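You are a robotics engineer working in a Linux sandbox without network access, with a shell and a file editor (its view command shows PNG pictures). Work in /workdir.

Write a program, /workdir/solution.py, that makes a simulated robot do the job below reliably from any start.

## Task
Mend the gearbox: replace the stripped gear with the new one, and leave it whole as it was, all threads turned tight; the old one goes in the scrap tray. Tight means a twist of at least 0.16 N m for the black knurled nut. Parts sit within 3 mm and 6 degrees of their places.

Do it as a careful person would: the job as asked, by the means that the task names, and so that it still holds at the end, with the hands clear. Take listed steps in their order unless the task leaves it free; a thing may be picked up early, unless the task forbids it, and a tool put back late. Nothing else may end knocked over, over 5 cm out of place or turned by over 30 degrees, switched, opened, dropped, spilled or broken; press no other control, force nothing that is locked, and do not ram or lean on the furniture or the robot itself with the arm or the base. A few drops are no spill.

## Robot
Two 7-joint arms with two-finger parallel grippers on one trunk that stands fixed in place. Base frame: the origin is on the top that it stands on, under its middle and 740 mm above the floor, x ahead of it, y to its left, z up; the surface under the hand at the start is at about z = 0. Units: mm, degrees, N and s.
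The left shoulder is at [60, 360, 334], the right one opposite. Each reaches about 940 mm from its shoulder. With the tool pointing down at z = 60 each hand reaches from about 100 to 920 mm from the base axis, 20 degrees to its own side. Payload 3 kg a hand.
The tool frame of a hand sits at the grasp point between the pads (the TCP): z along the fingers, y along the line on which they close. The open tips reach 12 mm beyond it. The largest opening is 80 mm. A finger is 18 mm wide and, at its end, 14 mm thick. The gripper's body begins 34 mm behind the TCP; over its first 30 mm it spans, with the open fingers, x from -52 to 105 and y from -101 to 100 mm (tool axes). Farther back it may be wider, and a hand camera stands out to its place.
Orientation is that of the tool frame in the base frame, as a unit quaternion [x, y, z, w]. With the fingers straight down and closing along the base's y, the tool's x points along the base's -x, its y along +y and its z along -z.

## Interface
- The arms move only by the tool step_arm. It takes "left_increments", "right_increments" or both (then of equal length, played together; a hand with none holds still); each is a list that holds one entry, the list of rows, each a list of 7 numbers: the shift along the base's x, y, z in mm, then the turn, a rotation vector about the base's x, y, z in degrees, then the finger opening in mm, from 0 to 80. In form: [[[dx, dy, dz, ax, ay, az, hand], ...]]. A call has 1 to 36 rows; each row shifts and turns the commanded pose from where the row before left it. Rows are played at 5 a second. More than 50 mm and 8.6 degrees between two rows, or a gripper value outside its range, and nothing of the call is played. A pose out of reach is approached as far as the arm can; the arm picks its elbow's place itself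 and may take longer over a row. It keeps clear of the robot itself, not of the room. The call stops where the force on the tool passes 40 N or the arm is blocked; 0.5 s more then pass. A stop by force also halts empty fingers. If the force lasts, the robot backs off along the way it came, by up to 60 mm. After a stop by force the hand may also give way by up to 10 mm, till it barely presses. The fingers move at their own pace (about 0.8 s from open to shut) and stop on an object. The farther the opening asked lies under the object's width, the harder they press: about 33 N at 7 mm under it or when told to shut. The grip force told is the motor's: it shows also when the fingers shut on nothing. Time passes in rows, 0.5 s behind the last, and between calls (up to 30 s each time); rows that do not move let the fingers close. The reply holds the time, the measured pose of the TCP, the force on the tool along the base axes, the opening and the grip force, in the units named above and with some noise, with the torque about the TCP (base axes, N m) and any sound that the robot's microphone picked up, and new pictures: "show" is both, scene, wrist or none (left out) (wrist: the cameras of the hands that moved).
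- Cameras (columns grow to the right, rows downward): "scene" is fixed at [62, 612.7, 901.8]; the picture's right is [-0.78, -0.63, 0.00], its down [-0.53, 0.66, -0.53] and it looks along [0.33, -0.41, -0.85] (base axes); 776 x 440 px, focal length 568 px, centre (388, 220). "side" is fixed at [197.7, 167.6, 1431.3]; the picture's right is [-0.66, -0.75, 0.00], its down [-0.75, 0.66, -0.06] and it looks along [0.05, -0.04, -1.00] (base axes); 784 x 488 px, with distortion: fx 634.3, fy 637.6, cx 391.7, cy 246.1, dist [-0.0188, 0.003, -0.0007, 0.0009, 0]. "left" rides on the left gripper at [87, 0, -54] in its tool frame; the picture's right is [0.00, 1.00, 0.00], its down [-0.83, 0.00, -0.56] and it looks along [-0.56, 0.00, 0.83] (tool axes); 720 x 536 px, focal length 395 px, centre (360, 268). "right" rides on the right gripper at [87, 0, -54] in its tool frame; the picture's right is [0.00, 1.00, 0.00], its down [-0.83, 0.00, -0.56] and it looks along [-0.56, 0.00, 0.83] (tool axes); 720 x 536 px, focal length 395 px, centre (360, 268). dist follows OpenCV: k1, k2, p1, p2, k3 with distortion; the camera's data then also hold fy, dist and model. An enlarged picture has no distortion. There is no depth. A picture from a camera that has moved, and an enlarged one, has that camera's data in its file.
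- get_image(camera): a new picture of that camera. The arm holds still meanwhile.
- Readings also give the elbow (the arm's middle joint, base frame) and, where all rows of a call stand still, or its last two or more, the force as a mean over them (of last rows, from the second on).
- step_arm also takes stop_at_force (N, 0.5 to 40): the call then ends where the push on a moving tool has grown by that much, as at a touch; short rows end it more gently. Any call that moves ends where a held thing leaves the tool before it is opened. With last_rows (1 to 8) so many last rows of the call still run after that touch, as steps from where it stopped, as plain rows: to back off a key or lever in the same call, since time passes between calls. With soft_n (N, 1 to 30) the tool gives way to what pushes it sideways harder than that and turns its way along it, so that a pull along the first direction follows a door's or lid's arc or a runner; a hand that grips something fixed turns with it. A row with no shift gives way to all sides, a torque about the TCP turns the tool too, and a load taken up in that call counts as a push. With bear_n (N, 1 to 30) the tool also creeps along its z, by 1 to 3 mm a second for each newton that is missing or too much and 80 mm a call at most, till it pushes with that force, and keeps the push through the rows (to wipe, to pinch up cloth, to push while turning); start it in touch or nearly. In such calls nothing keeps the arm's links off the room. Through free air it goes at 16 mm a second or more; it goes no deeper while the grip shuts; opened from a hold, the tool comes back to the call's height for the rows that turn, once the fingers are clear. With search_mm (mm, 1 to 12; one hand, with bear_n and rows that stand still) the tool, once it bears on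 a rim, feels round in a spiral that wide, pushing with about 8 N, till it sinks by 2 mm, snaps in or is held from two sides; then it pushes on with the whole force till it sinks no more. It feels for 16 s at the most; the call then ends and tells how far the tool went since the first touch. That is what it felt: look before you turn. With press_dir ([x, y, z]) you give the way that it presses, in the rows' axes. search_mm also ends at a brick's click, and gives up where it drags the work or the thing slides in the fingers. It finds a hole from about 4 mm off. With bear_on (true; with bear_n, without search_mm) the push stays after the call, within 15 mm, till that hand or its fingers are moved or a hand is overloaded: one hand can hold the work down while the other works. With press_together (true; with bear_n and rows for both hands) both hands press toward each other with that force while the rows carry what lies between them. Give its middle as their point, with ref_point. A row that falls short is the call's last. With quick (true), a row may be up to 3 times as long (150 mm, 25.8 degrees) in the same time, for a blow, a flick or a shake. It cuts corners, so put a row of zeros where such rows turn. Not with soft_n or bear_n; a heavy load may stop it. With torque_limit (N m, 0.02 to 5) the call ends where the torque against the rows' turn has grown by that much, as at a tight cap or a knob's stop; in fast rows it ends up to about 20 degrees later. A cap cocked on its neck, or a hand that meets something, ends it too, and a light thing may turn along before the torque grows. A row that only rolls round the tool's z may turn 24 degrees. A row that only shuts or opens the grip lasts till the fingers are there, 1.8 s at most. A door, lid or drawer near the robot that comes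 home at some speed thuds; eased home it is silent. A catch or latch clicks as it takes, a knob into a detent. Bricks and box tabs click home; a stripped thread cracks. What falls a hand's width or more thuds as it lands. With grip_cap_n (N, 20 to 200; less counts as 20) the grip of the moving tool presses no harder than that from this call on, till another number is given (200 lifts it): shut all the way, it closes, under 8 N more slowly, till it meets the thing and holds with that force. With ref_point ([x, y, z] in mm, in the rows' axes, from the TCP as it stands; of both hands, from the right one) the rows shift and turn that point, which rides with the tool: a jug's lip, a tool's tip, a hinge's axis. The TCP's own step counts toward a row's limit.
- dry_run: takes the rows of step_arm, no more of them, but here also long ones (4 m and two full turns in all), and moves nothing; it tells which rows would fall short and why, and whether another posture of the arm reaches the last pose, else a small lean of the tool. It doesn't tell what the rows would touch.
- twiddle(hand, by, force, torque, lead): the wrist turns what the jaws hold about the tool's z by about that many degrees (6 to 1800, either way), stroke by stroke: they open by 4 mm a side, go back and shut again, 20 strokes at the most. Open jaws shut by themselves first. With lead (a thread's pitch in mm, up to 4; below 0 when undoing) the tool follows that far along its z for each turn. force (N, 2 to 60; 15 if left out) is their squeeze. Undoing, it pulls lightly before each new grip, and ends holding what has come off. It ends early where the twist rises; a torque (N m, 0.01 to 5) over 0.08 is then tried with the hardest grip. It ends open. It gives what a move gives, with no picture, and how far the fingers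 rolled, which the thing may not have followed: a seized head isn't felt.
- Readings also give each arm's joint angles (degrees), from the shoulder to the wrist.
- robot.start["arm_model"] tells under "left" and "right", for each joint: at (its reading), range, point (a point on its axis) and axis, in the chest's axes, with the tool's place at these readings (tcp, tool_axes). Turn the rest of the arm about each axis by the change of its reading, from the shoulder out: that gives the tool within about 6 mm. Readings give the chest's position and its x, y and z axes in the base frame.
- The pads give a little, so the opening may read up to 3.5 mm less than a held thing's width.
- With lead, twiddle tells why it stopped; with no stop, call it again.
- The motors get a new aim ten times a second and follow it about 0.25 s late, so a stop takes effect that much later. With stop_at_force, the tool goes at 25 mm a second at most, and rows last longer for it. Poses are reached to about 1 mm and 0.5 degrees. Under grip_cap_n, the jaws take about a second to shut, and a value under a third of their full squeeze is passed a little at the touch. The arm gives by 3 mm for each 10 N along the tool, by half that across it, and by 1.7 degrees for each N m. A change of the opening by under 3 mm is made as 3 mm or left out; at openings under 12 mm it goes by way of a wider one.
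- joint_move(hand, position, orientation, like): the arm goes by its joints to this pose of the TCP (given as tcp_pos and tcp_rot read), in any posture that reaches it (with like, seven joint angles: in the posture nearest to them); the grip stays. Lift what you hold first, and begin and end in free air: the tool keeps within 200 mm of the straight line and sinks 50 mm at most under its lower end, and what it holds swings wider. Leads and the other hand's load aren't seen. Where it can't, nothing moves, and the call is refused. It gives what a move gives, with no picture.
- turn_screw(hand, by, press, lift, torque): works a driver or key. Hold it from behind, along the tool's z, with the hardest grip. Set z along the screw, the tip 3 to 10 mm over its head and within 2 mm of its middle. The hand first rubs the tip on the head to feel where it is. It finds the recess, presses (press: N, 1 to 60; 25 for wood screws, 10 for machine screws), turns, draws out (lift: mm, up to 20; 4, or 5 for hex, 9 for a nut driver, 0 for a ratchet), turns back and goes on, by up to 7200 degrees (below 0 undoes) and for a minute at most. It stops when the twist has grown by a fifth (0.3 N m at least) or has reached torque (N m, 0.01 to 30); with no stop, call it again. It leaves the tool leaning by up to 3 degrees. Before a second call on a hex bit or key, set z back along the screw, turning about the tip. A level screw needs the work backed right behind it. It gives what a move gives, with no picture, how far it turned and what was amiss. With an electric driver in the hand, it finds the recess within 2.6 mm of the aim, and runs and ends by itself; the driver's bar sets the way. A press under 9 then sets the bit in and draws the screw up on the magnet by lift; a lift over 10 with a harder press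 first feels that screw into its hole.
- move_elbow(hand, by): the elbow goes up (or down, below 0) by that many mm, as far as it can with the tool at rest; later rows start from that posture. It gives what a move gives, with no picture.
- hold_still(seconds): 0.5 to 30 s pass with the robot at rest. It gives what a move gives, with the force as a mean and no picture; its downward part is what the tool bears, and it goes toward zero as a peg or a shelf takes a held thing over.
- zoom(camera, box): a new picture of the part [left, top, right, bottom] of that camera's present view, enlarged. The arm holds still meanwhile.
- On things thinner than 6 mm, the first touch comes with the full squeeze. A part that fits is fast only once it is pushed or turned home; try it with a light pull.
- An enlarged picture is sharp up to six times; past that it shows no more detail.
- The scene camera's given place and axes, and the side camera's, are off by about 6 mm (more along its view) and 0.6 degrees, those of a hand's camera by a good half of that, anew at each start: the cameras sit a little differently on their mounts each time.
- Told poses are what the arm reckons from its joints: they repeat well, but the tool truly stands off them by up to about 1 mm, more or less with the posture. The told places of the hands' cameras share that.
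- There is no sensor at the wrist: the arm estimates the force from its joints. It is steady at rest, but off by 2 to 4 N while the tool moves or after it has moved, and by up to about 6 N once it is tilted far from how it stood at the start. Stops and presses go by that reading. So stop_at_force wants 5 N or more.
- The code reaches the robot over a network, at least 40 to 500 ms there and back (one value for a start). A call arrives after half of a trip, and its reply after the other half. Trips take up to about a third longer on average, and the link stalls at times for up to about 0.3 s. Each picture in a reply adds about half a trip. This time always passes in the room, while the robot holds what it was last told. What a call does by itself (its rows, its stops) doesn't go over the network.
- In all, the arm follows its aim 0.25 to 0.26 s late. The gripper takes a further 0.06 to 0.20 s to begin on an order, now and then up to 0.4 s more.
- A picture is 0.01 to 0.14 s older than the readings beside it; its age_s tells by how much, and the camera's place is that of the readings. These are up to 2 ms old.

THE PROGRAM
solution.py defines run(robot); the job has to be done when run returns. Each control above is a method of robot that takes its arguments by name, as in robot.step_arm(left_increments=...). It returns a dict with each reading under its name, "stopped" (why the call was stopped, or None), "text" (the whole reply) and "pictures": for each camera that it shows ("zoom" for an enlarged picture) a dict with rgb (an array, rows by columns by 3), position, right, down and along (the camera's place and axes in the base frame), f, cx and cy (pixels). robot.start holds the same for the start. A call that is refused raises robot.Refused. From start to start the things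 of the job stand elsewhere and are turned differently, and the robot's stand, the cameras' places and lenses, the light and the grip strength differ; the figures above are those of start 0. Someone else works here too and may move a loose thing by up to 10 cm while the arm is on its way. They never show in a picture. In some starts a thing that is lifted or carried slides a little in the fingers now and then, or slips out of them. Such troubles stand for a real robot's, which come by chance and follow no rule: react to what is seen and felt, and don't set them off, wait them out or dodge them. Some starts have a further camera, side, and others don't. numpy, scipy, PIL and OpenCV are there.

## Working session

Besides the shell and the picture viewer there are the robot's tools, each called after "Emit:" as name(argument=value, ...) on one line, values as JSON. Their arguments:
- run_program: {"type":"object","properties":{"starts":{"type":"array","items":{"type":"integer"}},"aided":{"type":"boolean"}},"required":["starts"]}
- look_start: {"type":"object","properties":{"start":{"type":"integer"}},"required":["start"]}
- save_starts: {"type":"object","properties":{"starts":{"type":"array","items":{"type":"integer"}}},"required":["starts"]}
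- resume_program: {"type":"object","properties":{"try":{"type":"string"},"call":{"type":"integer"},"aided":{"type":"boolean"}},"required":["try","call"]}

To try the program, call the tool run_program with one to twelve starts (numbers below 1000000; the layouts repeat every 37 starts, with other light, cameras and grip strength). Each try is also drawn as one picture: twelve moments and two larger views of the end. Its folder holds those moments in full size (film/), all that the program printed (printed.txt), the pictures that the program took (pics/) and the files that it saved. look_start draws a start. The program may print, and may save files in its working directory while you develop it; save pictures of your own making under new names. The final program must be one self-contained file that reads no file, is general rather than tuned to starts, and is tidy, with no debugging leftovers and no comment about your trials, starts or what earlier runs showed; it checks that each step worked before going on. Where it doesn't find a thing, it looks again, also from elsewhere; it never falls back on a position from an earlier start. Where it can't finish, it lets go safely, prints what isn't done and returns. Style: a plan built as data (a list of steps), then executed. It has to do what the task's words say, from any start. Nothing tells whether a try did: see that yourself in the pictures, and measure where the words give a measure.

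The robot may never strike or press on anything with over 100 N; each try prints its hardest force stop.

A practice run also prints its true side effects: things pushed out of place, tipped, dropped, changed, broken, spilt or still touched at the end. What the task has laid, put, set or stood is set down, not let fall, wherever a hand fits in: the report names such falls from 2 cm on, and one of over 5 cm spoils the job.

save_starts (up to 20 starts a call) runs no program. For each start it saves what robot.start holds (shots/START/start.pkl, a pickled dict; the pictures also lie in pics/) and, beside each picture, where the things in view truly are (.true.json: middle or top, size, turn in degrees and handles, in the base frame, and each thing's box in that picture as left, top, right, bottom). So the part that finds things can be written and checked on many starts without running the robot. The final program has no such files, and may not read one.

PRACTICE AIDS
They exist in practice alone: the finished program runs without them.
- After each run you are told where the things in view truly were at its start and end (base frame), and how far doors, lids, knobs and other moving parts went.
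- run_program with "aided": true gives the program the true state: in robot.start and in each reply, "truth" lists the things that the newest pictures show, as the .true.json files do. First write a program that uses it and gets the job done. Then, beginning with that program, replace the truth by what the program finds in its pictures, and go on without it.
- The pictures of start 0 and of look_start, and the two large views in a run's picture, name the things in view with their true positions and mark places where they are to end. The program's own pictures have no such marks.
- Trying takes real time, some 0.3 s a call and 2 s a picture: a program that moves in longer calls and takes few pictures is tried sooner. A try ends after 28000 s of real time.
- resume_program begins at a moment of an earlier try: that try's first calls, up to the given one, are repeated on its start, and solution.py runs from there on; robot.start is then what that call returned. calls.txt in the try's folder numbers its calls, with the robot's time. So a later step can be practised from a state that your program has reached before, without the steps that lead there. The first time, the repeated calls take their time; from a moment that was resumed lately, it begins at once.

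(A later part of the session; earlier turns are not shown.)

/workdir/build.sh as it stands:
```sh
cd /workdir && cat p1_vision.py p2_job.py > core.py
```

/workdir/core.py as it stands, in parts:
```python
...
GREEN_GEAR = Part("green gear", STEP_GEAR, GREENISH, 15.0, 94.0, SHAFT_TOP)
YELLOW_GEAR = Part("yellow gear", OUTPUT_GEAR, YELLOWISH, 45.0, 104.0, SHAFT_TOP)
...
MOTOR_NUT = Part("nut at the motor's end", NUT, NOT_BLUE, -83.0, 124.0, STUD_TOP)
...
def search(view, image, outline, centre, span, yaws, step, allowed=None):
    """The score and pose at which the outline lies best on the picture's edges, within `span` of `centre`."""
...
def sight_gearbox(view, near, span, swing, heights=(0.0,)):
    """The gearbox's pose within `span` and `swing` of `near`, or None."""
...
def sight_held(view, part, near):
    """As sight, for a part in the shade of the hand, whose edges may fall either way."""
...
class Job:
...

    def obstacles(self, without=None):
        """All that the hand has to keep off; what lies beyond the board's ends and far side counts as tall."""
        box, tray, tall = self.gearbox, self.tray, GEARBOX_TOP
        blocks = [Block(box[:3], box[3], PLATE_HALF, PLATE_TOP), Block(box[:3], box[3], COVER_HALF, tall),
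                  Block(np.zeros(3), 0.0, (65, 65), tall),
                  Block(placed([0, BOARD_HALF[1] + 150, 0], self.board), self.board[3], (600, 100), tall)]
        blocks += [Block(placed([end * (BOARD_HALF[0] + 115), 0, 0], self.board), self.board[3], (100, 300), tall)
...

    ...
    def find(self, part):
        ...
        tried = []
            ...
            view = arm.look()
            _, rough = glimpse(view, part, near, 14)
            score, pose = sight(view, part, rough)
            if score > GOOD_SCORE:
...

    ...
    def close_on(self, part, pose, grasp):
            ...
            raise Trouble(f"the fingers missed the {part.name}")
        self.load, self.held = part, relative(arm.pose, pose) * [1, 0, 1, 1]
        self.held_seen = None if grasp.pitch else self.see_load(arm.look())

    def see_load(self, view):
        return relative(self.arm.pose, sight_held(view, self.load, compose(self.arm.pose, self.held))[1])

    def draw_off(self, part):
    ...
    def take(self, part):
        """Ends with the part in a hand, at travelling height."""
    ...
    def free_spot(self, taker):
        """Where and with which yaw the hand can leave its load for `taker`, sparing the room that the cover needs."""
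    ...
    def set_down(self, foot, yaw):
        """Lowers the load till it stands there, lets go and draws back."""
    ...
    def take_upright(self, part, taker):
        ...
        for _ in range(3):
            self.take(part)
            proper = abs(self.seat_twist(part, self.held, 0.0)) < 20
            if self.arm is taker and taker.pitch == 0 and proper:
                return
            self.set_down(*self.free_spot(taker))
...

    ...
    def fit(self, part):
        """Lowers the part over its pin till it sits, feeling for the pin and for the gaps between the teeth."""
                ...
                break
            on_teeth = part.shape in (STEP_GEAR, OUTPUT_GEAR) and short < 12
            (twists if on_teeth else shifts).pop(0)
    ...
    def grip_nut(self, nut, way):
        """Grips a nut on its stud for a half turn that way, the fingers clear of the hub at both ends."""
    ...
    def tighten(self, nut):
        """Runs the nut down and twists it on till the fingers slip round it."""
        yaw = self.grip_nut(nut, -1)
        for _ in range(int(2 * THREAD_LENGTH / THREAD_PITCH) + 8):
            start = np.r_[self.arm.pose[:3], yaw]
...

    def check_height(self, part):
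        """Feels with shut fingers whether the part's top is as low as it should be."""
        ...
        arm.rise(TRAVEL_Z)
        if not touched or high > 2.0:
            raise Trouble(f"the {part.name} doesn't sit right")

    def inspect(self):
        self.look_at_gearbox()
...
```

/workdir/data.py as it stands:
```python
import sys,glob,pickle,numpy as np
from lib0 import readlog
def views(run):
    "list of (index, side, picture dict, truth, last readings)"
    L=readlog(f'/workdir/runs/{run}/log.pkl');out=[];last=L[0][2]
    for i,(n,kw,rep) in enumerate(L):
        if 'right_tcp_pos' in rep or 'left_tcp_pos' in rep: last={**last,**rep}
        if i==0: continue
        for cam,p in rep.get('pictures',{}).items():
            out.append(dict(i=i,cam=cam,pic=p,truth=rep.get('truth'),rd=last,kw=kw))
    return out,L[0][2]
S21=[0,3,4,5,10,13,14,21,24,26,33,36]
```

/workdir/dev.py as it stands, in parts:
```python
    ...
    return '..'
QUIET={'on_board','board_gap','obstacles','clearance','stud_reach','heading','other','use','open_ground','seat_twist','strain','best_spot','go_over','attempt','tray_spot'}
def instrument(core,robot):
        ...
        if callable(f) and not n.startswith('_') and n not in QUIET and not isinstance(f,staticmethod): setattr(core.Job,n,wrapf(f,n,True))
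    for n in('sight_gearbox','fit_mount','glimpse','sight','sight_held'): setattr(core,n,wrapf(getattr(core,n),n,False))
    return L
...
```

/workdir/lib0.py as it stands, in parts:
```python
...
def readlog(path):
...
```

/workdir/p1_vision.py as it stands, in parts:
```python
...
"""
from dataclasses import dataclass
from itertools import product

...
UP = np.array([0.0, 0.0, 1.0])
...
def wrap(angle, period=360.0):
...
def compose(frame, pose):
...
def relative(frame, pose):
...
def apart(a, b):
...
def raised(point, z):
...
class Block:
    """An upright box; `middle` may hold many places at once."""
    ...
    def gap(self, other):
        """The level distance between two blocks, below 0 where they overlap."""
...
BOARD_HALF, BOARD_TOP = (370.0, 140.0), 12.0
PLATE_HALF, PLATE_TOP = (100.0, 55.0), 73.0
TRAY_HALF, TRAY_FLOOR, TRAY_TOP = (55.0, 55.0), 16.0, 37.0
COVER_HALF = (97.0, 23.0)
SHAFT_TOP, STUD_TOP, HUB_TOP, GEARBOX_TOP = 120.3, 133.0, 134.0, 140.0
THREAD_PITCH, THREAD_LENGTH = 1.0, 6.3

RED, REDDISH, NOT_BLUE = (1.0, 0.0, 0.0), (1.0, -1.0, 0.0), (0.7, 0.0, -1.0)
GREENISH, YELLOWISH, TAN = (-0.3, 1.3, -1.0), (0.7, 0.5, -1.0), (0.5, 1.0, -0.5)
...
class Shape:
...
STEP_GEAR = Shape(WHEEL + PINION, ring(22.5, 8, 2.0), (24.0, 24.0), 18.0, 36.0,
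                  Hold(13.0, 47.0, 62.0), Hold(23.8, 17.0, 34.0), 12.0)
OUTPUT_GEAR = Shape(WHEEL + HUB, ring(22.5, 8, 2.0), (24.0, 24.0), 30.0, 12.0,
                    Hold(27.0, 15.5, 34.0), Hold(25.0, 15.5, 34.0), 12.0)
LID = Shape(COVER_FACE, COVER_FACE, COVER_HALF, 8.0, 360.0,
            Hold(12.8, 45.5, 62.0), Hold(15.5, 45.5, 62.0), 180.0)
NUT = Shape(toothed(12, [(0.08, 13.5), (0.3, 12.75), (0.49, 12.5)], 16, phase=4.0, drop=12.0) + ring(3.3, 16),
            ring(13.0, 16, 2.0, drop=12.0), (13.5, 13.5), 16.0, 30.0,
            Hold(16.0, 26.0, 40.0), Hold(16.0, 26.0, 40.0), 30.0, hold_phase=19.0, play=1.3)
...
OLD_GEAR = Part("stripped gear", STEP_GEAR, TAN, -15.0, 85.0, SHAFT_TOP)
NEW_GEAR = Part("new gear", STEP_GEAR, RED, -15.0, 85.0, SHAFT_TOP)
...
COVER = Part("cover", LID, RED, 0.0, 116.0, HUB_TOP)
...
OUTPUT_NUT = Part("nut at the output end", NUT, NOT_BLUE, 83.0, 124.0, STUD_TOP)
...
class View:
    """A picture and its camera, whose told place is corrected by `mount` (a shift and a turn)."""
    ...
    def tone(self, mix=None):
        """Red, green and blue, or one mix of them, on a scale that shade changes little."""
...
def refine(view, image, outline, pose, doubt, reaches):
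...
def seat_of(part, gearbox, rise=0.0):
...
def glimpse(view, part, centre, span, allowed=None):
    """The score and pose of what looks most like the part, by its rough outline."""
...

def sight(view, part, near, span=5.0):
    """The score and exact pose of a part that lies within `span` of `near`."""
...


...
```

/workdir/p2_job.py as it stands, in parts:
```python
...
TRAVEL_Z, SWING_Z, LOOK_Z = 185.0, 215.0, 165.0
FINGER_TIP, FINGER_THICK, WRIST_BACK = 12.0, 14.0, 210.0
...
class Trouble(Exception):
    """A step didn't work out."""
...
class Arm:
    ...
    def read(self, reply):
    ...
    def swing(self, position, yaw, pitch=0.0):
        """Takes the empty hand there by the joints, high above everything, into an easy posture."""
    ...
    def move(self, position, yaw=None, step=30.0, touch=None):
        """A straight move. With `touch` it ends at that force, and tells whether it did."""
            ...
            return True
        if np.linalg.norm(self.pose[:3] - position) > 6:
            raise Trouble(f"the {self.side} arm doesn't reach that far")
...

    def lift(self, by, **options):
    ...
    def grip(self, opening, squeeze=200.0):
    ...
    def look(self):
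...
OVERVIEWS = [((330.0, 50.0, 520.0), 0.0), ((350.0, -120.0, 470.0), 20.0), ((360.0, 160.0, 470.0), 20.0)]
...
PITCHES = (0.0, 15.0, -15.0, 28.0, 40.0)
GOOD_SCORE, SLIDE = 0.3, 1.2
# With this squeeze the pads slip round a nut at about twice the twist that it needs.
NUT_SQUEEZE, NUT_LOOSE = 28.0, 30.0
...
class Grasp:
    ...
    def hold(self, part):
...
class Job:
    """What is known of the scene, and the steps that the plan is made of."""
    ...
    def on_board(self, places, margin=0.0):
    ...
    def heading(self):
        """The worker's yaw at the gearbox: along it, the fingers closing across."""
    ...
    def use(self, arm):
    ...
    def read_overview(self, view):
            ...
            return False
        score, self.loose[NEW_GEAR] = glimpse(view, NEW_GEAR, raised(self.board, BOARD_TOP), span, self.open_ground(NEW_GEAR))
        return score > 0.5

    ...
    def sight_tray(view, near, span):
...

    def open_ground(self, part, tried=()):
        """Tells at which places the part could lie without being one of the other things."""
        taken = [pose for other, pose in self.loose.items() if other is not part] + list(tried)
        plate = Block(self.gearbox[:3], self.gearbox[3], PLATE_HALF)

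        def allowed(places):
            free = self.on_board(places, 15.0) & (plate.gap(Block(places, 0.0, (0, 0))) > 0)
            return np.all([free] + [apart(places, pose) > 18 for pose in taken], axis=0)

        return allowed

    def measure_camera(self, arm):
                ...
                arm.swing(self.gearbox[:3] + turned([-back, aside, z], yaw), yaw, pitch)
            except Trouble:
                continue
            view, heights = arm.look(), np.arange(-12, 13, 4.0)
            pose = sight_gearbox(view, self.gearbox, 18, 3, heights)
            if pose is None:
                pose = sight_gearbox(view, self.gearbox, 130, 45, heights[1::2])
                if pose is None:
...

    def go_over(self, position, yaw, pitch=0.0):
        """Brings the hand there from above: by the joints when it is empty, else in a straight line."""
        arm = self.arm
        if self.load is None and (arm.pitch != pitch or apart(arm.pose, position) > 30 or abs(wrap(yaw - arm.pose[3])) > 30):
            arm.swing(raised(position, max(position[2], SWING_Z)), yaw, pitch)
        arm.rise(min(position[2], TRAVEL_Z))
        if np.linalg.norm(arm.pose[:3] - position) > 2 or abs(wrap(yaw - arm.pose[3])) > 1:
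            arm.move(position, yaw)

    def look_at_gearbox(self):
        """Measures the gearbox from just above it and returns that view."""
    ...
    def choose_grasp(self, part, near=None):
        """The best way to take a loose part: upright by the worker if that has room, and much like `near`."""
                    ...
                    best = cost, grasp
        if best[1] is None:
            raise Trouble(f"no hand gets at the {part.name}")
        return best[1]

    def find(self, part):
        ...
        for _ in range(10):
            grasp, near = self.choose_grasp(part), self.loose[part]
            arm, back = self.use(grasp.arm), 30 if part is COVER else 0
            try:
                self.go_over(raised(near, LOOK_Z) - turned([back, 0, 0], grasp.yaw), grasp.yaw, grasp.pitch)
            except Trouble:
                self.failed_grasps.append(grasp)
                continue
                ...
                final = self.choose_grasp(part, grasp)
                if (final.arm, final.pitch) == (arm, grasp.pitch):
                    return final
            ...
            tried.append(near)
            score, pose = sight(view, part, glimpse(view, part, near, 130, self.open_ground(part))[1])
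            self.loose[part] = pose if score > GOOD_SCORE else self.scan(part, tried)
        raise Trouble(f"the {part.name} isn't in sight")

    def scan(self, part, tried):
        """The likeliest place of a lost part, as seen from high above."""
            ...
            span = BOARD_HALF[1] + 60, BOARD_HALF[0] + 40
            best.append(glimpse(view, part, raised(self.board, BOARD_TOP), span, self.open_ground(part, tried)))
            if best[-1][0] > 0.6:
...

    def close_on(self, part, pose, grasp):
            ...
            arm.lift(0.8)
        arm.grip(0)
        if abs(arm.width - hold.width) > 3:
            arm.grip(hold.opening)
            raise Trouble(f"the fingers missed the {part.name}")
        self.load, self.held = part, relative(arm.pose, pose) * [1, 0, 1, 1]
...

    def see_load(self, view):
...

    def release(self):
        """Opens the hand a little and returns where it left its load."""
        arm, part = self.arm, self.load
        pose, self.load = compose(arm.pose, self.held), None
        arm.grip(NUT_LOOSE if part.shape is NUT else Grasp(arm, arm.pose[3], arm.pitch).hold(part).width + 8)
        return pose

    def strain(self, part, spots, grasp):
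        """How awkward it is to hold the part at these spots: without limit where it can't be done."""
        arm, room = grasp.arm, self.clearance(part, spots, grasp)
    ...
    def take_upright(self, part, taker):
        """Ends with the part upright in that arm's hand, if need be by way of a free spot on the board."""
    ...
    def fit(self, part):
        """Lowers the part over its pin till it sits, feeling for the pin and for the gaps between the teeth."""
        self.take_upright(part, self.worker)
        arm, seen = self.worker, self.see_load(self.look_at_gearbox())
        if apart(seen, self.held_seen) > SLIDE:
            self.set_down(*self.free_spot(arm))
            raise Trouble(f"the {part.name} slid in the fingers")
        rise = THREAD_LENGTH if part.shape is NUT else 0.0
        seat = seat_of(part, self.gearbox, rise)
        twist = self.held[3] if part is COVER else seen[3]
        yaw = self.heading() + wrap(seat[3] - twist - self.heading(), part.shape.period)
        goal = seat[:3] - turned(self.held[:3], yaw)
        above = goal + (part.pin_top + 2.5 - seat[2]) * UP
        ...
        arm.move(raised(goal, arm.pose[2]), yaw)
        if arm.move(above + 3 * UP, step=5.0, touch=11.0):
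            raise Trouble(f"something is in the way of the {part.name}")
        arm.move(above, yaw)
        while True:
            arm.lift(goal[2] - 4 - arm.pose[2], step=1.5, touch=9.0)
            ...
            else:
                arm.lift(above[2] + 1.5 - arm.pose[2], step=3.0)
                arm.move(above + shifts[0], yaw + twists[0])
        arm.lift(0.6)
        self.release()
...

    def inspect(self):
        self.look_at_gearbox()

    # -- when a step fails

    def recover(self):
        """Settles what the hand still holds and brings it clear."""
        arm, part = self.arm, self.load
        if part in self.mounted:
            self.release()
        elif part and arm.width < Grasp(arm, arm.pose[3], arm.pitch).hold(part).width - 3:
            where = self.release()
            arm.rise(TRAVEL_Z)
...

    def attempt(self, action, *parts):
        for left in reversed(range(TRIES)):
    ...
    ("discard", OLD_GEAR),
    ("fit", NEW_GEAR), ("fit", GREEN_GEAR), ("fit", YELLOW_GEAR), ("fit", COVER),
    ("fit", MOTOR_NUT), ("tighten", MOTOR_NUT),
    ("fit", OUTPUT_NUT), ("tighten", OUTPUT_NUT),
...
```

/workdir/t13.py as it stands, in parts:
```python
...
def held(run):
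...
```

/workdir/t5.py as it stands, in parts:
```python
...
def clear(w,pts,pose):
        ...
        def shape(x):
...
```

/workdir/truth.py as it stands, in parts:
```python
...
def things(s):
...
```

```bash
cd /workdir && python3 - <<'E'
p=open('p2_job.py').read()
def rep(a,b):
    global p
    assert p.count(a)==1,(p.count(a),a)
    p=p.replace(a,b)
rep("if np.linalg.norm(self.pose[:3] - position) > 6:","if np.linalg.norm(self.pose[:3] - position) > 10:")
rep('''span, self.open_ground(NEW_GEAR))''','''span, self.open_ground(NEW_GEAR, view))''')
rep('''    def open_ground(self, part, tried=()):
        """Tells at which places the part could lie without being one of the other things."""
        taken = [pose for other, pose in self.loose.items() if other is not part] + list(tried)
        plate = Block(self.gearbox[:3], self.gearbox[3], PLATE_HALF)

        def allowed(places):
            free = self.on_board(places, 15.0) & (plate.gap(Block(places, 0.0, (0, 0))) > 0)
            return np.all([free] + [apart(places, pose) > 18 for pose in taken], axis=0)

        return allowed
''','''    def open_ground(self, part, view, tried=()):
        """Tells at which places the part could lie in view without being one of the other things."""
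        taken = [pose for other, pose in self.loose.items() if other is not part] + list(tried)

        def allowed(places):
            free = [self.on_board(places, 15.0)] + [apart(places, pose) > 18 for pose in taken]
            for z, half in (PLATE_TOP, PLATE_HALF), (STUD_TOP, COVER_HALF):
                crossing = places + (view.eye - places) * (z - BOARD_TOP - part.shape.height) / (view.eye[2] - BOARD_TOP)
                free.append(Block(self.gearbox[:3], self.gearbox[3], half).gap(Block(crossing, 0.0, (0, 0))) > 0)
            return np.all(free, axis=0)

        return allowed
''')
rep('''        if best[1] is None:
            raise Trouble(f"no hand gets at the {part.name}")
        return best[1]
''','''        return best[1]
''')
rep('''            grasp, near = self.choose_grasp(part), self.loose[part]
            arm, back =''','''            grasp, near = self.choose_grasp(part), self.loose[part]
            if grasp is None:
                tried.append(near)
                self.loose[part] = self.scan(part, tried)
                continue
            arm, back =''')
rep('''                if (final.arm, final.pitch) == (arm, grasp.pitch):''','''                if final and (final.arm, final.pitch) == (arm, grasp.pitch):''')
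rep("self.open_ground(part))[1])","self.open_ground(part, view))[1])")
rep("self.open_ground(part, tried)","self.open_ground(part, view, tried)")
rep('''raise Trouble(f"the {part.name} isn't in sight")

    def scan''','''raise Trouble(f"the {part.name} isn't where a hand gets at it")

    def scan''')
rep('''        arm.grip(0)
        if abs(arm.width - hold.width) > 3:
            arm.grip(hold.opening)
            raise''','''        arm.grip(0)
        if abs(arm.width - hold.width) > 3:
            raise''')
rep('''        arm, part = self.arm, self.load
        pose, self.load = compose(arm.pose, self.held), None
        arm.grip(NUT_LOOSE if part.shape is NUT else Grasp(arm, arm.pose[3], arm.pitch).hold(part).width + 8)
        return pose
''','''        arm, part = self.arm, self.load
        if self.has_slipped():
            raise Trouble(f"the {part.name} slipped out")
        pose, self.load = compose(arm.pose, self.held), None
        arm.grip(NUT_LOOSE if part.shape is NUT else arm.width + 8)
        return pose
''')
rep('''    def release(self):''','''    def has_slipped(self):
        return self.arm.width < Grasp(self.arm, self.arm.pose[3], self.arm.pitch).hold(self.load).width - 3

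    def release(self):''')
rep('''        self.take_upright(part, self.worker)
        arm, seen = self.worker, self.see_load(self.look_at_gearbox())
        if apart(seen, self.held_seen) > SLIDE:
''','''        if self.mounted.get(part, np.inf) <= rise:
            return
        self.take_upright(part, self.worker)
        arm, seen = self.worker, self.see_load(self.look_at_gearbox())
        if apart(seen, self.held_seen) > SLIDE:
''')
rep('''        rise = THREAD_LENGTH if part.shape is NUT else 0.0
        seat = seat_of(part, self.gearbox, rise)
        twist = self.held[3] if part is COVER else seen[3]
        yaw = self.heading() + wrap(seat[3] - twist - self.heading(), part.shape.period)
''','''        seat = seat_of(part, self.gearbox, rise)
        yaw = self.heading() + wrap(seat[3] - self.held[3] - self.heading(), part.shape.period)
''')
rep('''        if self.mounted.get(part, np.inf) <= rise:''','''        rise = THREAD_LENGTH if part.shape is NUT else 0.0
        if self.mounted.get(part, np.inf) <= rise:''')
rep('''        if arm.move(above + 3 * UP, step=5.0, touch=11.0):
            raise Trouble(f"something is in the way of the {part.name}")
        arm.move(above, yaw)
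''','''        if arm.move(above + 6 * UP, step=5.0, touch=11.0):
            raise Trouble(f"something is in the way of the {part.name}")
        arm.move(above + 3 * UP, yaw)
''')
rep('''                arm.lift(above[2] + 1.5 - arm.pose[2], step=3.0)
                arm.move(above + shifts[0], yaw + twists[0])
''','''                arm.lift(4.5, step=3.0)
                arm.move(raised(goal + shifts[0], arm.pose[2]), yaw + twists[0])
''')
rep('''    def inspect(self):
        self.look_at_gearbox()
''','''    def inspect(self):
        """Checks from above that the gearbox stands there and that the stripped gear lies in the tray."""
        self.look_at_gearbox()
        arm = self.use(self.right)
        for position, yaw in OVERVIEWS:
            arm.swing(position, yaw, 15.0)
            view = arm.look()
            tray = self.sight_tray(view, self.tray, 130)
            if tray is not None and glimpse(view, OLD_GEAR, raised(tray, TRAY_FLOOR), 34)[0] > GOOD_SCORE:
                return
        raise Trouble("the stripped gear doesn't show in the tray")
''')
a=p.index('    def recover(self):');b=p.index('    def attempt(')
p=p[:a]+'''    def rise_on_pin(self, part):
        """How far over its seat a part that slipped out sits on its own pin, or None."""
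        view = self.look_at_gearbox()
        for rise in [THREAD_LENGTH] if part.shape is NUT else [0.0, 8.5]:
            seat = seat_of(part, self.gearbox, rise)
            score, pose = sight(view, part, seat, 3.0)
            if score > GOOD_SCORE and apart(pose, seat) < 3:
                return rise
        return None

    def recover(self):
        """Settles what the hand still holds or has lost, and brings the hand clear."""
        arm, part = self.arm, self.load
        lost = part and part not in self.mounted and self.has_slipped()
        if lost or part in self.mounted:
            self.load = None
        if self.load is None and arm.width > 2:
            arm.grip(arm.width + 4)
        arm.rise(TRAVEL_Z)
        if lost:
            self.loose[part] = np.r_[raised(arm.pose, BOARD_TOP), 0.0]
            near_pin = apart(arm.pose, seat_of(part, self.gearbox)) < 10
            rise = self.rise_on_pin(part) if near_pin else None
            if rise is None:
                self.loose[part] = self.scan(part, [])
            else:
                self.mounted[part] = rise
                del self.loose[part]

'''+p[b:]
rep('''            except Trouble:
                if not left:
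                    raise
                self.recover()
''','''            except Trouble:
                if not left:
                    raise
                with suppress(Trouble):
                    self.recover()
''')
rep('''("fit", COVER),
''','''("fit", COVER), ("check_height", COVER),
''')
rep('''        arm = self.arm
        top = seat_of(part, self.gearbox)[:3] + (part.shape.height + FINGER_TIP) * UP
        arm.rise(top[2] + 12)
''','''        arm = self.arm
        top = seat_of(part, self.gearbox)[:3] + (part.shape.height + FINGER_TIP) * UP
        arm.rise(top[2] + 16)
        arm.move(top + 16 * UP)
''')
open('p2_job.py','w').write(p)
p=open('p1_vision.py').read()
rep("from dataclasses import dataclass\n","from contextlib import suppress\nfrom dataclasses import dataclass\n")
open('p1_vision.py','w').write(p)
E
sh build.sh; cat t8.py; cat > t20.py <<'E'
# scan and tray check on a logged overview
from t17 import *
L=readlog('runs/024_start1/log.pkl');v=View(L[463][2]['pictures']['right'],np.zeros(6))
class R: start=L[0][2]
J=Job(R);J.board=np.r_[338,22,0,-90.];J.gearbox=np.r_[308,27,0,253.7];J.tray=np.r_[403,-270,0,0.]
print(glimpse(v,OUTPUT_NUT,raised(J.board,12),(200,410),J.open_ground(OUTPUT_NUT,v)))
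t=J.sight_tray(v,J.tray,130);print(t,glimpse(v,OLD_GEAR,raised(t,16),34))
for n in range(20):
    if 'right' in L[n][2].get('pictures',{}) and n:
        v=View(L[n][2]['pictures']['right'],np.zeros(6));t=J.sight_tray(v,J.tray,130);print(n,t,glimpse(v,OLD_GEAR,raised(t,16),34));break
E
python3 t20.py
```

```text
# offline planning over all layouts
import pickle,time,sys,cv2
from core import *
from t9 import *
from multiprocessing import Pool
np.set_printoptions(precision=0,suppress=True,linewidth=200)
def plan(s):
    J=setup(s);t0=time.time();o=[J.worker.side[0]];im=draw(J)
    try:
        G=J.choose_grasp(NEW_GEAR);p=J.loose[NEW_GEAR]
        o.append('%s p%d y%d c%d'%(G.arm.side[0],G.pitch,wrap(G.yaw-G.arm.bearing(p)),J.clearance(NEW_GEAR,p[:3],G)))
        if G.pitch or G.arm is not J.worker:
            a=J.arm=G.arm;a.pitch=G.pitch;a.pose=np.r_[p[:3],G.yaw];del J.loose[NEW_GEAR];J.load=NEW_GEAR;J.held=np.r_[0,0,0,p[3]-G.yaw]
            f,y=J.free_spot(J.worker);o.append('st%d c%d'%(apart(f,p),J.clearance(NEW_GEAR,f,Grasp(a,y,a.pitch))));J.loose[NEW_GEAR]=np.r_[f,y+J.held[3]]
        a=J.arm=J.worker;a.pitch=0
        for part in (OUTPUT_NUT,MOTOR_NUT,COVER,YELLOW_GEAR,GREEN_GEAR):
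            a.pose=np.r_[seat_of(part,J.gearbox)[:3],J.heading()];J.load=part;del J.mounted[part];J.held=np.r_[0,0,0,J.gearbox[3]-a.pose[3]-part.shape.hold_phase]
            f,y=J.free_spot(a);o.append('%d/r%d/c%d'%(apart(f,a.pose),apart(f,a.shoulder),J.clearance(part,f,Grasp(a,y,0.))));J.loose[part]=np.r_[f,y+J.held[3]]
        im=draw(J)
        o.append('tray %.0f %.0f |'%(J.tray_spot(OLD_GEAR,a)[0],J.tray_spot(OLD_GEAR,J.other(a))[0]))
        for part in (NEW_GEAR,GREEN_GEAR,YELLOW_GEAR,COVER,MOTOR_NUT,OUTPUT_NUT):
            G=J.choose_grasp(part);o.append('%s%d'%('' if G.arm is a and not G.pitch else '!',J.clearance(part,J.loose[part][:3],G)));del J.loose[part]
    except Trouble as e: o.append(str(e))
    return s,o+['%.1fs'%(time.time()-t0)],im[40:460,80:1040]
with Pool(4) as P: out=P.map(plan,range(37))
for s,o,im in out: print(s,*o)
mont([im for _,_,im in out[:20]],4,'v/m.png',480)
(0.6282272040843964, array([306., 212.,  12.,   0.]))
[ 399. -270.    0.    0.] (0.7539721727371216, array([ 401., -274.,   16.,    0.]))
3 [ 399. -270.    0.    0.] (0.27751070261001587, array([ 379., -298.,   16.,    0.]))
```

```bash
cd /workdir && sed -i 's/raised(tray, TRAY_FLOOR), 34)\[0\] > GOOD_SCORE/raised(tray, TRAY_FLOOR), 34)[0] > 0.5/' p2_job.py && sh build.sh && cat > t21.py <<'E'
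# are mounted parts recognised at their seats in the standard view (empty hand)?
import re,sys
from data import *
from core import *
from multiprocessing import Pool
np.set_printoptions(precision=1,suppress=True,linewidth=200)
def std_views(run):
    L=readlog(f'runs/{run}/log.pkl');mount={};out=[];lines=open(f'runs/{run}/trace.txt').read().split('\n')
    for i,l in enumerate(lines):
        m=re.search(r'measure_camera (\w+)',l)
        if m: cs=m[1]
        m=re.search(r'fit_mount.*-> \(\[(.*?)\]',l)
        if m: mount[cs]=np.array(m[1].split(),float)
        m=re.search(r'^\s*(\d+) .*sight_gearbox.* 8 3 -> \[(.*?)\]',l)
        if m:
            n=int(m[1]);side=L[n][1]['camera'];nxt=' '.join(lines[i+1:i+4])
            k=re.search(r'close_on (.*?) \[',nxt)
            out.append((n,View(L[n][2]['pictures'][side],mount[side]),np.array(m[2].split(),float),k and k[1],L[n][2]['truth']))
    return out
PARTS={p.name:p for p in(OLD_GEAR,NEW_GEAR,GREEN_GEAR,YELLOW_GEAR,COVER,MOTOR_NUT,OUTPUT_NUT)}
def one(s):
    V=[v for v in std_views(f'024_start{s}') if v[3]];o=[]
    for j,(n,v,g,name,T) in enumerate(V):
        part=PARTS[name];row='%2d %3d %-9s'%(s,n,name[:9])
        rise=6.3 if part.shape is NUT and n>300 else 0
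        for w,gg in [(v,g)]+([V[j+1][1:3]] if n<300 and j+1<len(V) and V[j+1][0]<300 else []):
            seat=seat_of(part,gg,rise)
            a,p=sight(w,part,seat,3.0);b,q=sight_held(w,part,seat);row+=' | signed %.2f %.1f unsigned %.2f %.1f'%(a,apart(p,seat),b,apart(q,seat))
        o.append(row)
    return o
if __name__=='__main__':
  with Pool(4) as P:
    for r in sorted(sum(P.map(one,(1,4,9,13,17,29)),[]),key=lambda r:r[7:16]): print(r)
E
python3 t21.py
```

```text
 1 185 cover     | signed 0.21 0.4 unsigned 0.62 0.5 | signed 0.08 5.4 unsigned 0.21 8.0
 4 175 cover     | signed 0.23 2.6 unsigned 0.60 0.5 | signed 0.05 0.4 unsigned 0.18 7.9
 9 175 cover     | signed 0.12 1.2 unsigned 0.61 0.5 | signed 0.03 4.4 unsigned 0.18 5.2
13 174 cover     | signed 0.09 1.7 unsigned 0.56 0.5 | signed 0.01 5.5 unsigned 0.17 13.1
17 173 cover     | signed 0.23 0.6 unsigned 0.62 0.2 | signed 0.06 2.1 unsigned 0.16 8.8
29 185 cover     | signed 0.16 1.9 unsigned 0.61 1.1 | signed 0.04 1.1 unsigned 0.22 8.3
 1 219 green gea | signed 0.49 0.4 unsigned 0.48 0.4 | signed 0.06 1.2 unsigned 0.10 5.7
 4 209 green gea | signed 0.52 0.3 unsigned 0.43 0.3 | signed 0.05 3.5 unsigned 0.07 6.1
 9 209 green gea | signed 0.44 0.4 unsigned 0.42 0.3 | signed 0.06 4.4 unsigned 0.09 9.7
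13 208 green gea | signed 0.44 0.3 unsigned 0.34 0.2 | signed 0.06 3.5 unsigned 0.09 9.4
17 207 green gea | signed 0.54 0.1 unsigned 0.46 0.1 | signed 0.05 2.5 unsigned 0.07 5.3
29 219 green gea | signed 0.49 0.3 unsigned 0.39 0.3 | signed 0.05 1.6 unsigned 0.09 5.8
 1  45 nut at th | signed 0.71 0.2 unsigned 0.85 0.2 | signed 0.11 1.6 unsigned 0.23 10.2
 1 115 nut at th | signed 0.64 1.8 unsigned 0.85 1.8 | signed -0.00 3.5 unsigned 0.17 11.8
 1 388 nut at th | signed 0.48 2.0 unsigned 0.65 0.4
 4  27 nut at th | signed 0.64 0.2 unsigned 0.77 0.2 | signed 0.71 0.1 unsigned 0.91 0.1
 4  35 nut at th | signed 0.71 0.1 unsigned 0.91 0.1 | signed 0.12 4.6 unsigned 0.24 7.5
 4 105 nut at th | signed 0.35 1.0 unsigned 0.83 0.4 | signed 0.15 4.5 unsigned 0.15 10.6
 4 455 nut at th | signed 0.48 0.4 unsigned 0.80 1.3
 4 542 nut at th | signed 0.64 0.3 unsigned 0.89 0.3
 9  35 nut at th | signed 0.57 0.1 unsigned 0.79 0.1 | signed 0.01 4.0 unsigned 0.12 11.1
 9 105 nut at th | signed 0.76 0.2 unsigned 0.92 0.2 | signed 0.08 3.1 unsigned 0.20 7.8
 9 424 nut at th | signed 0.75 0.4 unsigned 0.90 0.5
 9 511 nut at th | signed 0.39 1.0 unsigned 0.78 0.7
13  34 nut at th | signed 0.62 1.9 unsigned 0.82 2.0 | signed 0.13 5.7 unsigned 0.09 12.8
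13 104 nut at th | signed 0.77 0.2 unsigned 0.90 0.2 | signed 0.09 4.0 unsigned 0.22 10.9
13 394 nut at th | signed 0.77 0.3 unsigned 0.90 0.3
13 481 nut at th | signed 0.61 2.5 unsigned 0.81 2.7
17  33 nut at th | signed 0.75 0.3 unsigned 0.93 0.3 | signed 0.11 3.0 unsigned 0.25 6.9
17 103 nut at th | signed 0.31 1.0 unsigned 0.87 0.4 | signed 0.11 3.6 unsigned 0.16 12.8
17 429 nut at th | signed 0.39 1.0 unsigned 0.81 0.3
17 520 nut at th | signed 0.70 0.2 unsigned 0.88 0.3
29  45 nut at th | signed 0.78 0.2 unsigned 0.94 0.2 | signed 0.12 3.3 unsigned 0.23 10.0
29 115 nut at th | signed 0.59 1.9 unsigned 0.73 0.4 | signed 0.08 2.0 unsigned 0.17 10.0
29 468 nut at th | signed 0.53 3.5 unsigned 0.75 0.5
29 512 nut at th | signed 0.24 2.0 unsigned 0.55 8.4
29 571 nut at th | signed 0.70 0.0 unsigned 0.89 0.4
 1 236 stripped  | signed 0.50 0.5 unsigned 0.45 0.5
 4 226 stripped  | signed 0.49 0.3 unsigned 0.46 0.3
 9 226 stripped  | signed 0.22 0.5 unsigned 0.42 0.4
13 225 stripped  | signed 0.19 0.1 unsigned 0.30 0.1
17 224 stripped  | signed 0.49 0.2 unsigned 0.47 0.2
29 236 stripped  | signed 0.44 0.5 unsigned 0.43 0.5
 1 202 yellow ge | signed 0.62 0.3 unsigned 0.46 0.2 | signed 0.04 4.2 unsigned 0.14 4.0
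 4 192 yellow ge | signed 0.65 0.6 unsigned 0.50 0.5 | signed 0.03 3.8 unsigned 0.12 2.9
 9 192 yellow ge | signed 0.60 0.7 unsigned 0.44 0.7 | signed 0.12 3.0 unsigned 0.07 9.0
13 191 yellow ge | signed 0.55 0.8 unsigned 0.41 0.7 | signed 0.06 4.3 unsigned 0.08 8.4
17 190 yellow ge | signed 0.67 0.6 unsigned 0.50 0.7 | signed 0.01 4.3 unsigned 0.12 4.3
29 202 yellow ge | signed 0.62 0.3 unsigned 0.43 0.2 | signed 0.02 3.9 unsigned 0.12 3.4
```

```bash
cd /workdir && python3 - <<'E'
p=open('p1_vision.py').read()
def rep(a,b):
    global p
    assert p.count(a)==1,(p.count(a),a)
    p=p.replace(a,b)
a=p.index('def sight(view, part, near, span=5.0):')
p=p[:a]+'''def sight(view, part, near, any_ground=False):
    """The score and exact pose of a part close to `near`: on the blue board, or against any ground."""
    shape, image = part.shape, view.tone(None if any_ground else part.mix)
    turns = np.add.outer([0, 180], np.arange(-2, 2.1, 0.5)) if part is COVER else np.arange(0, shape.period, 1.5)
    score, pose = search(view, image, shape.outline, near, 10.0 if any_ground else 5.0, near[3] + turns.ravel(), 0.7)
    return score, refine(view, image, shape.outline, pose, [1, 1, 0, 2], [2, 1.5])[0]
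'''
open('p1_vision.py','w').write(p)
p=open('p2_job.py').read()
rep('''        return relative(self.arm.pose, sight_held(view, self.load, compose(self.arm.pose, self.held))[1])
''','''        return relative(self.arm.pose, sight(view, self.load, compose(self.arm.pose, self.held), True)[1])
''')
rep('''        if abs(arm.width - hold.width) > 3:
            raise Trouble(f"the fingers missed the {part.name}")
        self.load, self.held = part, relative(arm.pose, pose) * [1, 0, 1, 1]
''','''        self.load, self.held = part, relative(arm.pose, pose) * [1, 0, 1, 1]
        if abs(arm.width - hold.width) > 3:
            raise Trouble(f"the fingers missed the {part.name}")
''')
a=p.index('    def rise_on_pin(self, part):');b=p.index('    def attempt(')
p=p[:a]+'''    def locate(self, part):
        """Looks for a part that the hand has lost: on its pin if the hand was there, else all over the board."""
        at_pin = apart(self.arm.pose, seat_of(part, self.gearbox)) < 12
        rise = self.mounted.pop(part, THREAD_LENGTH if part.shape is NUT else 0.0)
        self.loose[part] = np.r_[raised(self.arm.pose, BOARD_TOP), 0.0]
        if at_pin:
            view, seat = self.look_at_gearbox(), seat_of(part, self.gearbox, rise)
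            score, pose = sight(view, part, seat, True)
            if score > GOOD_SCORE:
                del self.loose[part]
                self.mounted[part] = ON_TEETH if part.shape in GEARS and apart(pose, seat) > 4 else rise
                return
        self.loose[part] = self.scan(part, [])

    def recover(self):
        """Lets go of what isn't carried, brings the hand clear and looks for what it has lost."""
        arm, part = self.arm, self.load
        lost = part and self.has_slipped()
        if lost or part in self.mounted or part in self.loose:
            self.load = None
        if self.load is None and arm.opening < arm.width - 1:
            arm.grip(arm.width + 4)
        arm.rise(TRAVEL_Z)
        if lost:
            self.locate(part)

'''+p[b:]
rep("part.shape in (STEP_GEAR, OUTPUT_GEAR) and short < 12","part.shape in GEARS and short < 2 * ON_TEETH")
rep('''        self.mounted[part] = rise
        arm.rise(TRAVEL_Z)
''','''        self.mounted[part] = rise
        arm.rise(TRAVEL_Z)
        if part is COVER:
            self.check_height(part)
''')
rep('''("fit", COVER), ("check_height", COVER),''','''("fit", COVER),''')
rep('''        yaw = self.grip_nut(nut, -1)
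''','''        self.fit(nut)
        yaw = self.grip_nut(nut, -1)
''')
rep('''        if not touched or high > 2.0:
            raise Trouble(f"the {part.name} doesn't sit right")
''','''        if not touched or high > 2.0:
            self.mounted[part] = max(high, 0.1) if part is COVER else 0.0
            raise Trouble(f"the {part.name} doesn't sit right")
''')
rep('''        self.take(part)
        self.set_down(*self.free_spot(self.worker))

    def tray_spot''','''        if part not in self.loose:
            self.take(part)
            self.set_down(*self.free_spot(self.worker))

    def tray_spot''')
rep('''            _, rough = glimpse(view, part, near, 14)
''','''            _, rough = glimpse(view, part, raised(near, self.ground(near)), 14)
''')
rep('''    def obstacles(self, without=None):''','''    def in_tray(self, place):
        return Block(self.tray[:3], self.tray[3], TRAY_HALF).gap(Block(place[:3], 0.0, (0, 0))) < 0

    def ground(self, place):
        return TRAY_FLOOR if self.in_tray(place) else BOARD_TOP if self.on_board(place[:3]) else 0.0

    def obstacles(self, without=None):''')
open('p2_job.py','w').write(p)
p=open('p1_vision.py').read()
rep('''THREAD_PITCH, THREAD_LENGTH = 1.0, 6.3
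''','''THREAD_PITCH, THREAD_LENGTH = 1.0, 6.3
ON_TEETH = 8.5
''')
rep('''LID = Shape(''','''GEARS = STEP_GEAR, OUTPUT_GEAR
LID = Shape(''')
open('p1_vision.py','w').write(p)
E
sh build.sh; sed -i "s/,'sight_held')/)/; s/'tray_spot'}/'tray_spot','in_tray','ground','has_slipped','see_load','turn_nut'}/" dev.py; cp runs/024_start1/solution.py solution.py; python3 -m pyflakes core.py 2>&1 | head; python3 - <<'E'
# in-hand shifts with the merged sighting
import sys;sys.argv=['x']
from t13 import *
import time
PARTS={p.name:p for p in(OLD_GEAR,NEW_GEAR,GREEN_GEAR,YELLOW_GEAR,COVER,MOTOR_NUT,OUTPUT_NUT)}
from multiprocessing import Pool
def one(s):
    run=f'024_start{s}';L=readlog(f'runs/{run}/log.pkl');S=L[0][2];prev=None;o=[]
    for h in held(run):
        if h['n']<230: continue
        s=L[h['n']][1]['camera'];v=View(h['pic'],h['mount'])
        e,a=View(S['pictures'][s],np.zeros(6)).told;off=a@(np.array(S[s+'_tcp_pos'])-e);P=np.r_[v.told[0]+off@v.told[1],h['P'][3]]
        H=relative(h['P'],h['near'])
        if h['P'][2]>170 and prev: H=prev['H']
        t=time.time();sc,got=sight(v,PARTS[h['name']],compose(P,H),True);h['H']=H;h['r']=relative(P,got)
        if h['P'][2]>170 and prev: o.append('%s %.1f(%.2f,%.1fs)'%(h['name'][:3],apart(h['r'],prev['r']),sc,time.time()-t))
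        else: prev=h
    return o
with Pool(4) as P:
    for o in P.map(one,(1,4,9,13,17,29)): print(*o)
E
```

```text
python3.13: No module named pyflakes
new 0.0(0.40,0.2s) gre 8.3(0.12,0.2s) gre 0.1(0.32,0.2s) yel 0.2(0.24,0.1s) cov 6.5(0.36,0.4s) cov 0.1(0.57,0.4s) nut 0.4(0.80,0.2s)
new 0.1(0.46,0.2s) new 0.1(0.48,0.2s) new 0.1(0.49,0.3s) gre 0.1(0.45,0.3s) yel 0.2(0.29,0.1s) cov 0.4(0.49,0.4s) nut 0.1(0.65,0.1s) nut 0.3(0.70,0.1s) nut 0.3(0.65,0.1s)
new 0.1(0.39,0.2s) new 0.2(0.35,0.2s) new 0.2(0.31,0.1s) new 0.1(0.30,0.1s) gre 0.1(0.35,0.1s) yel 0.1(0.23,0.1s) yel 0.3(0.25,0.0s) cov 0.4(0.50,0.3s) nut 0.1(0.74,0.2s) nut 0.2(0.73,0.2s)
new 0.1(0.31,0.2s) gre 0.1(0.29,0.2s) yel 0.5(0.22,0.1s) cov 0.0(0.57,0.4s) nut 0.4(0.77,0.2s) nut 0.3(0.73,0.1s) nut 0.3(0.75,0.1s)
new 0.0(0.43,0.1s) new 0.1(0.46,0.3s) new 0.0(0.42,0.1s) gre 0.1(0.42,0.1s) gre 0.1(0.42,0.1s) gre 0.1(0.41,0.1s) yel 0.1(0.27,0.0s) cov 0.1(0.57,0.1s) nut 0.2(0.77,0.1s) nut 0.2(0.73,0.1s)
new 0.1(0.38,0.1s) new 4.4(0.19,0.1s) new 0.1(0.42,0.1s) new 0.1(0.42,0.1s) gre 0.0(0.35,0.1s) yel 0.2(0.30,0.0s) cov 0.1(0.51,0.1s) nut 0.5(0.70,0.1s) nut 0.5(0.74,0.1s) nut 0.6(0.66,0.1s)
```

```bash
cd /workdir && sed -i 's/GOOD_SCORE, SLIDE = 0.3, 1.2/GOOD_SCORE, SLIDE = 0.3, 1.5/' p2_job.py && sh build.sh && python3 -c "import core" && nproc
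```

```text
2
```

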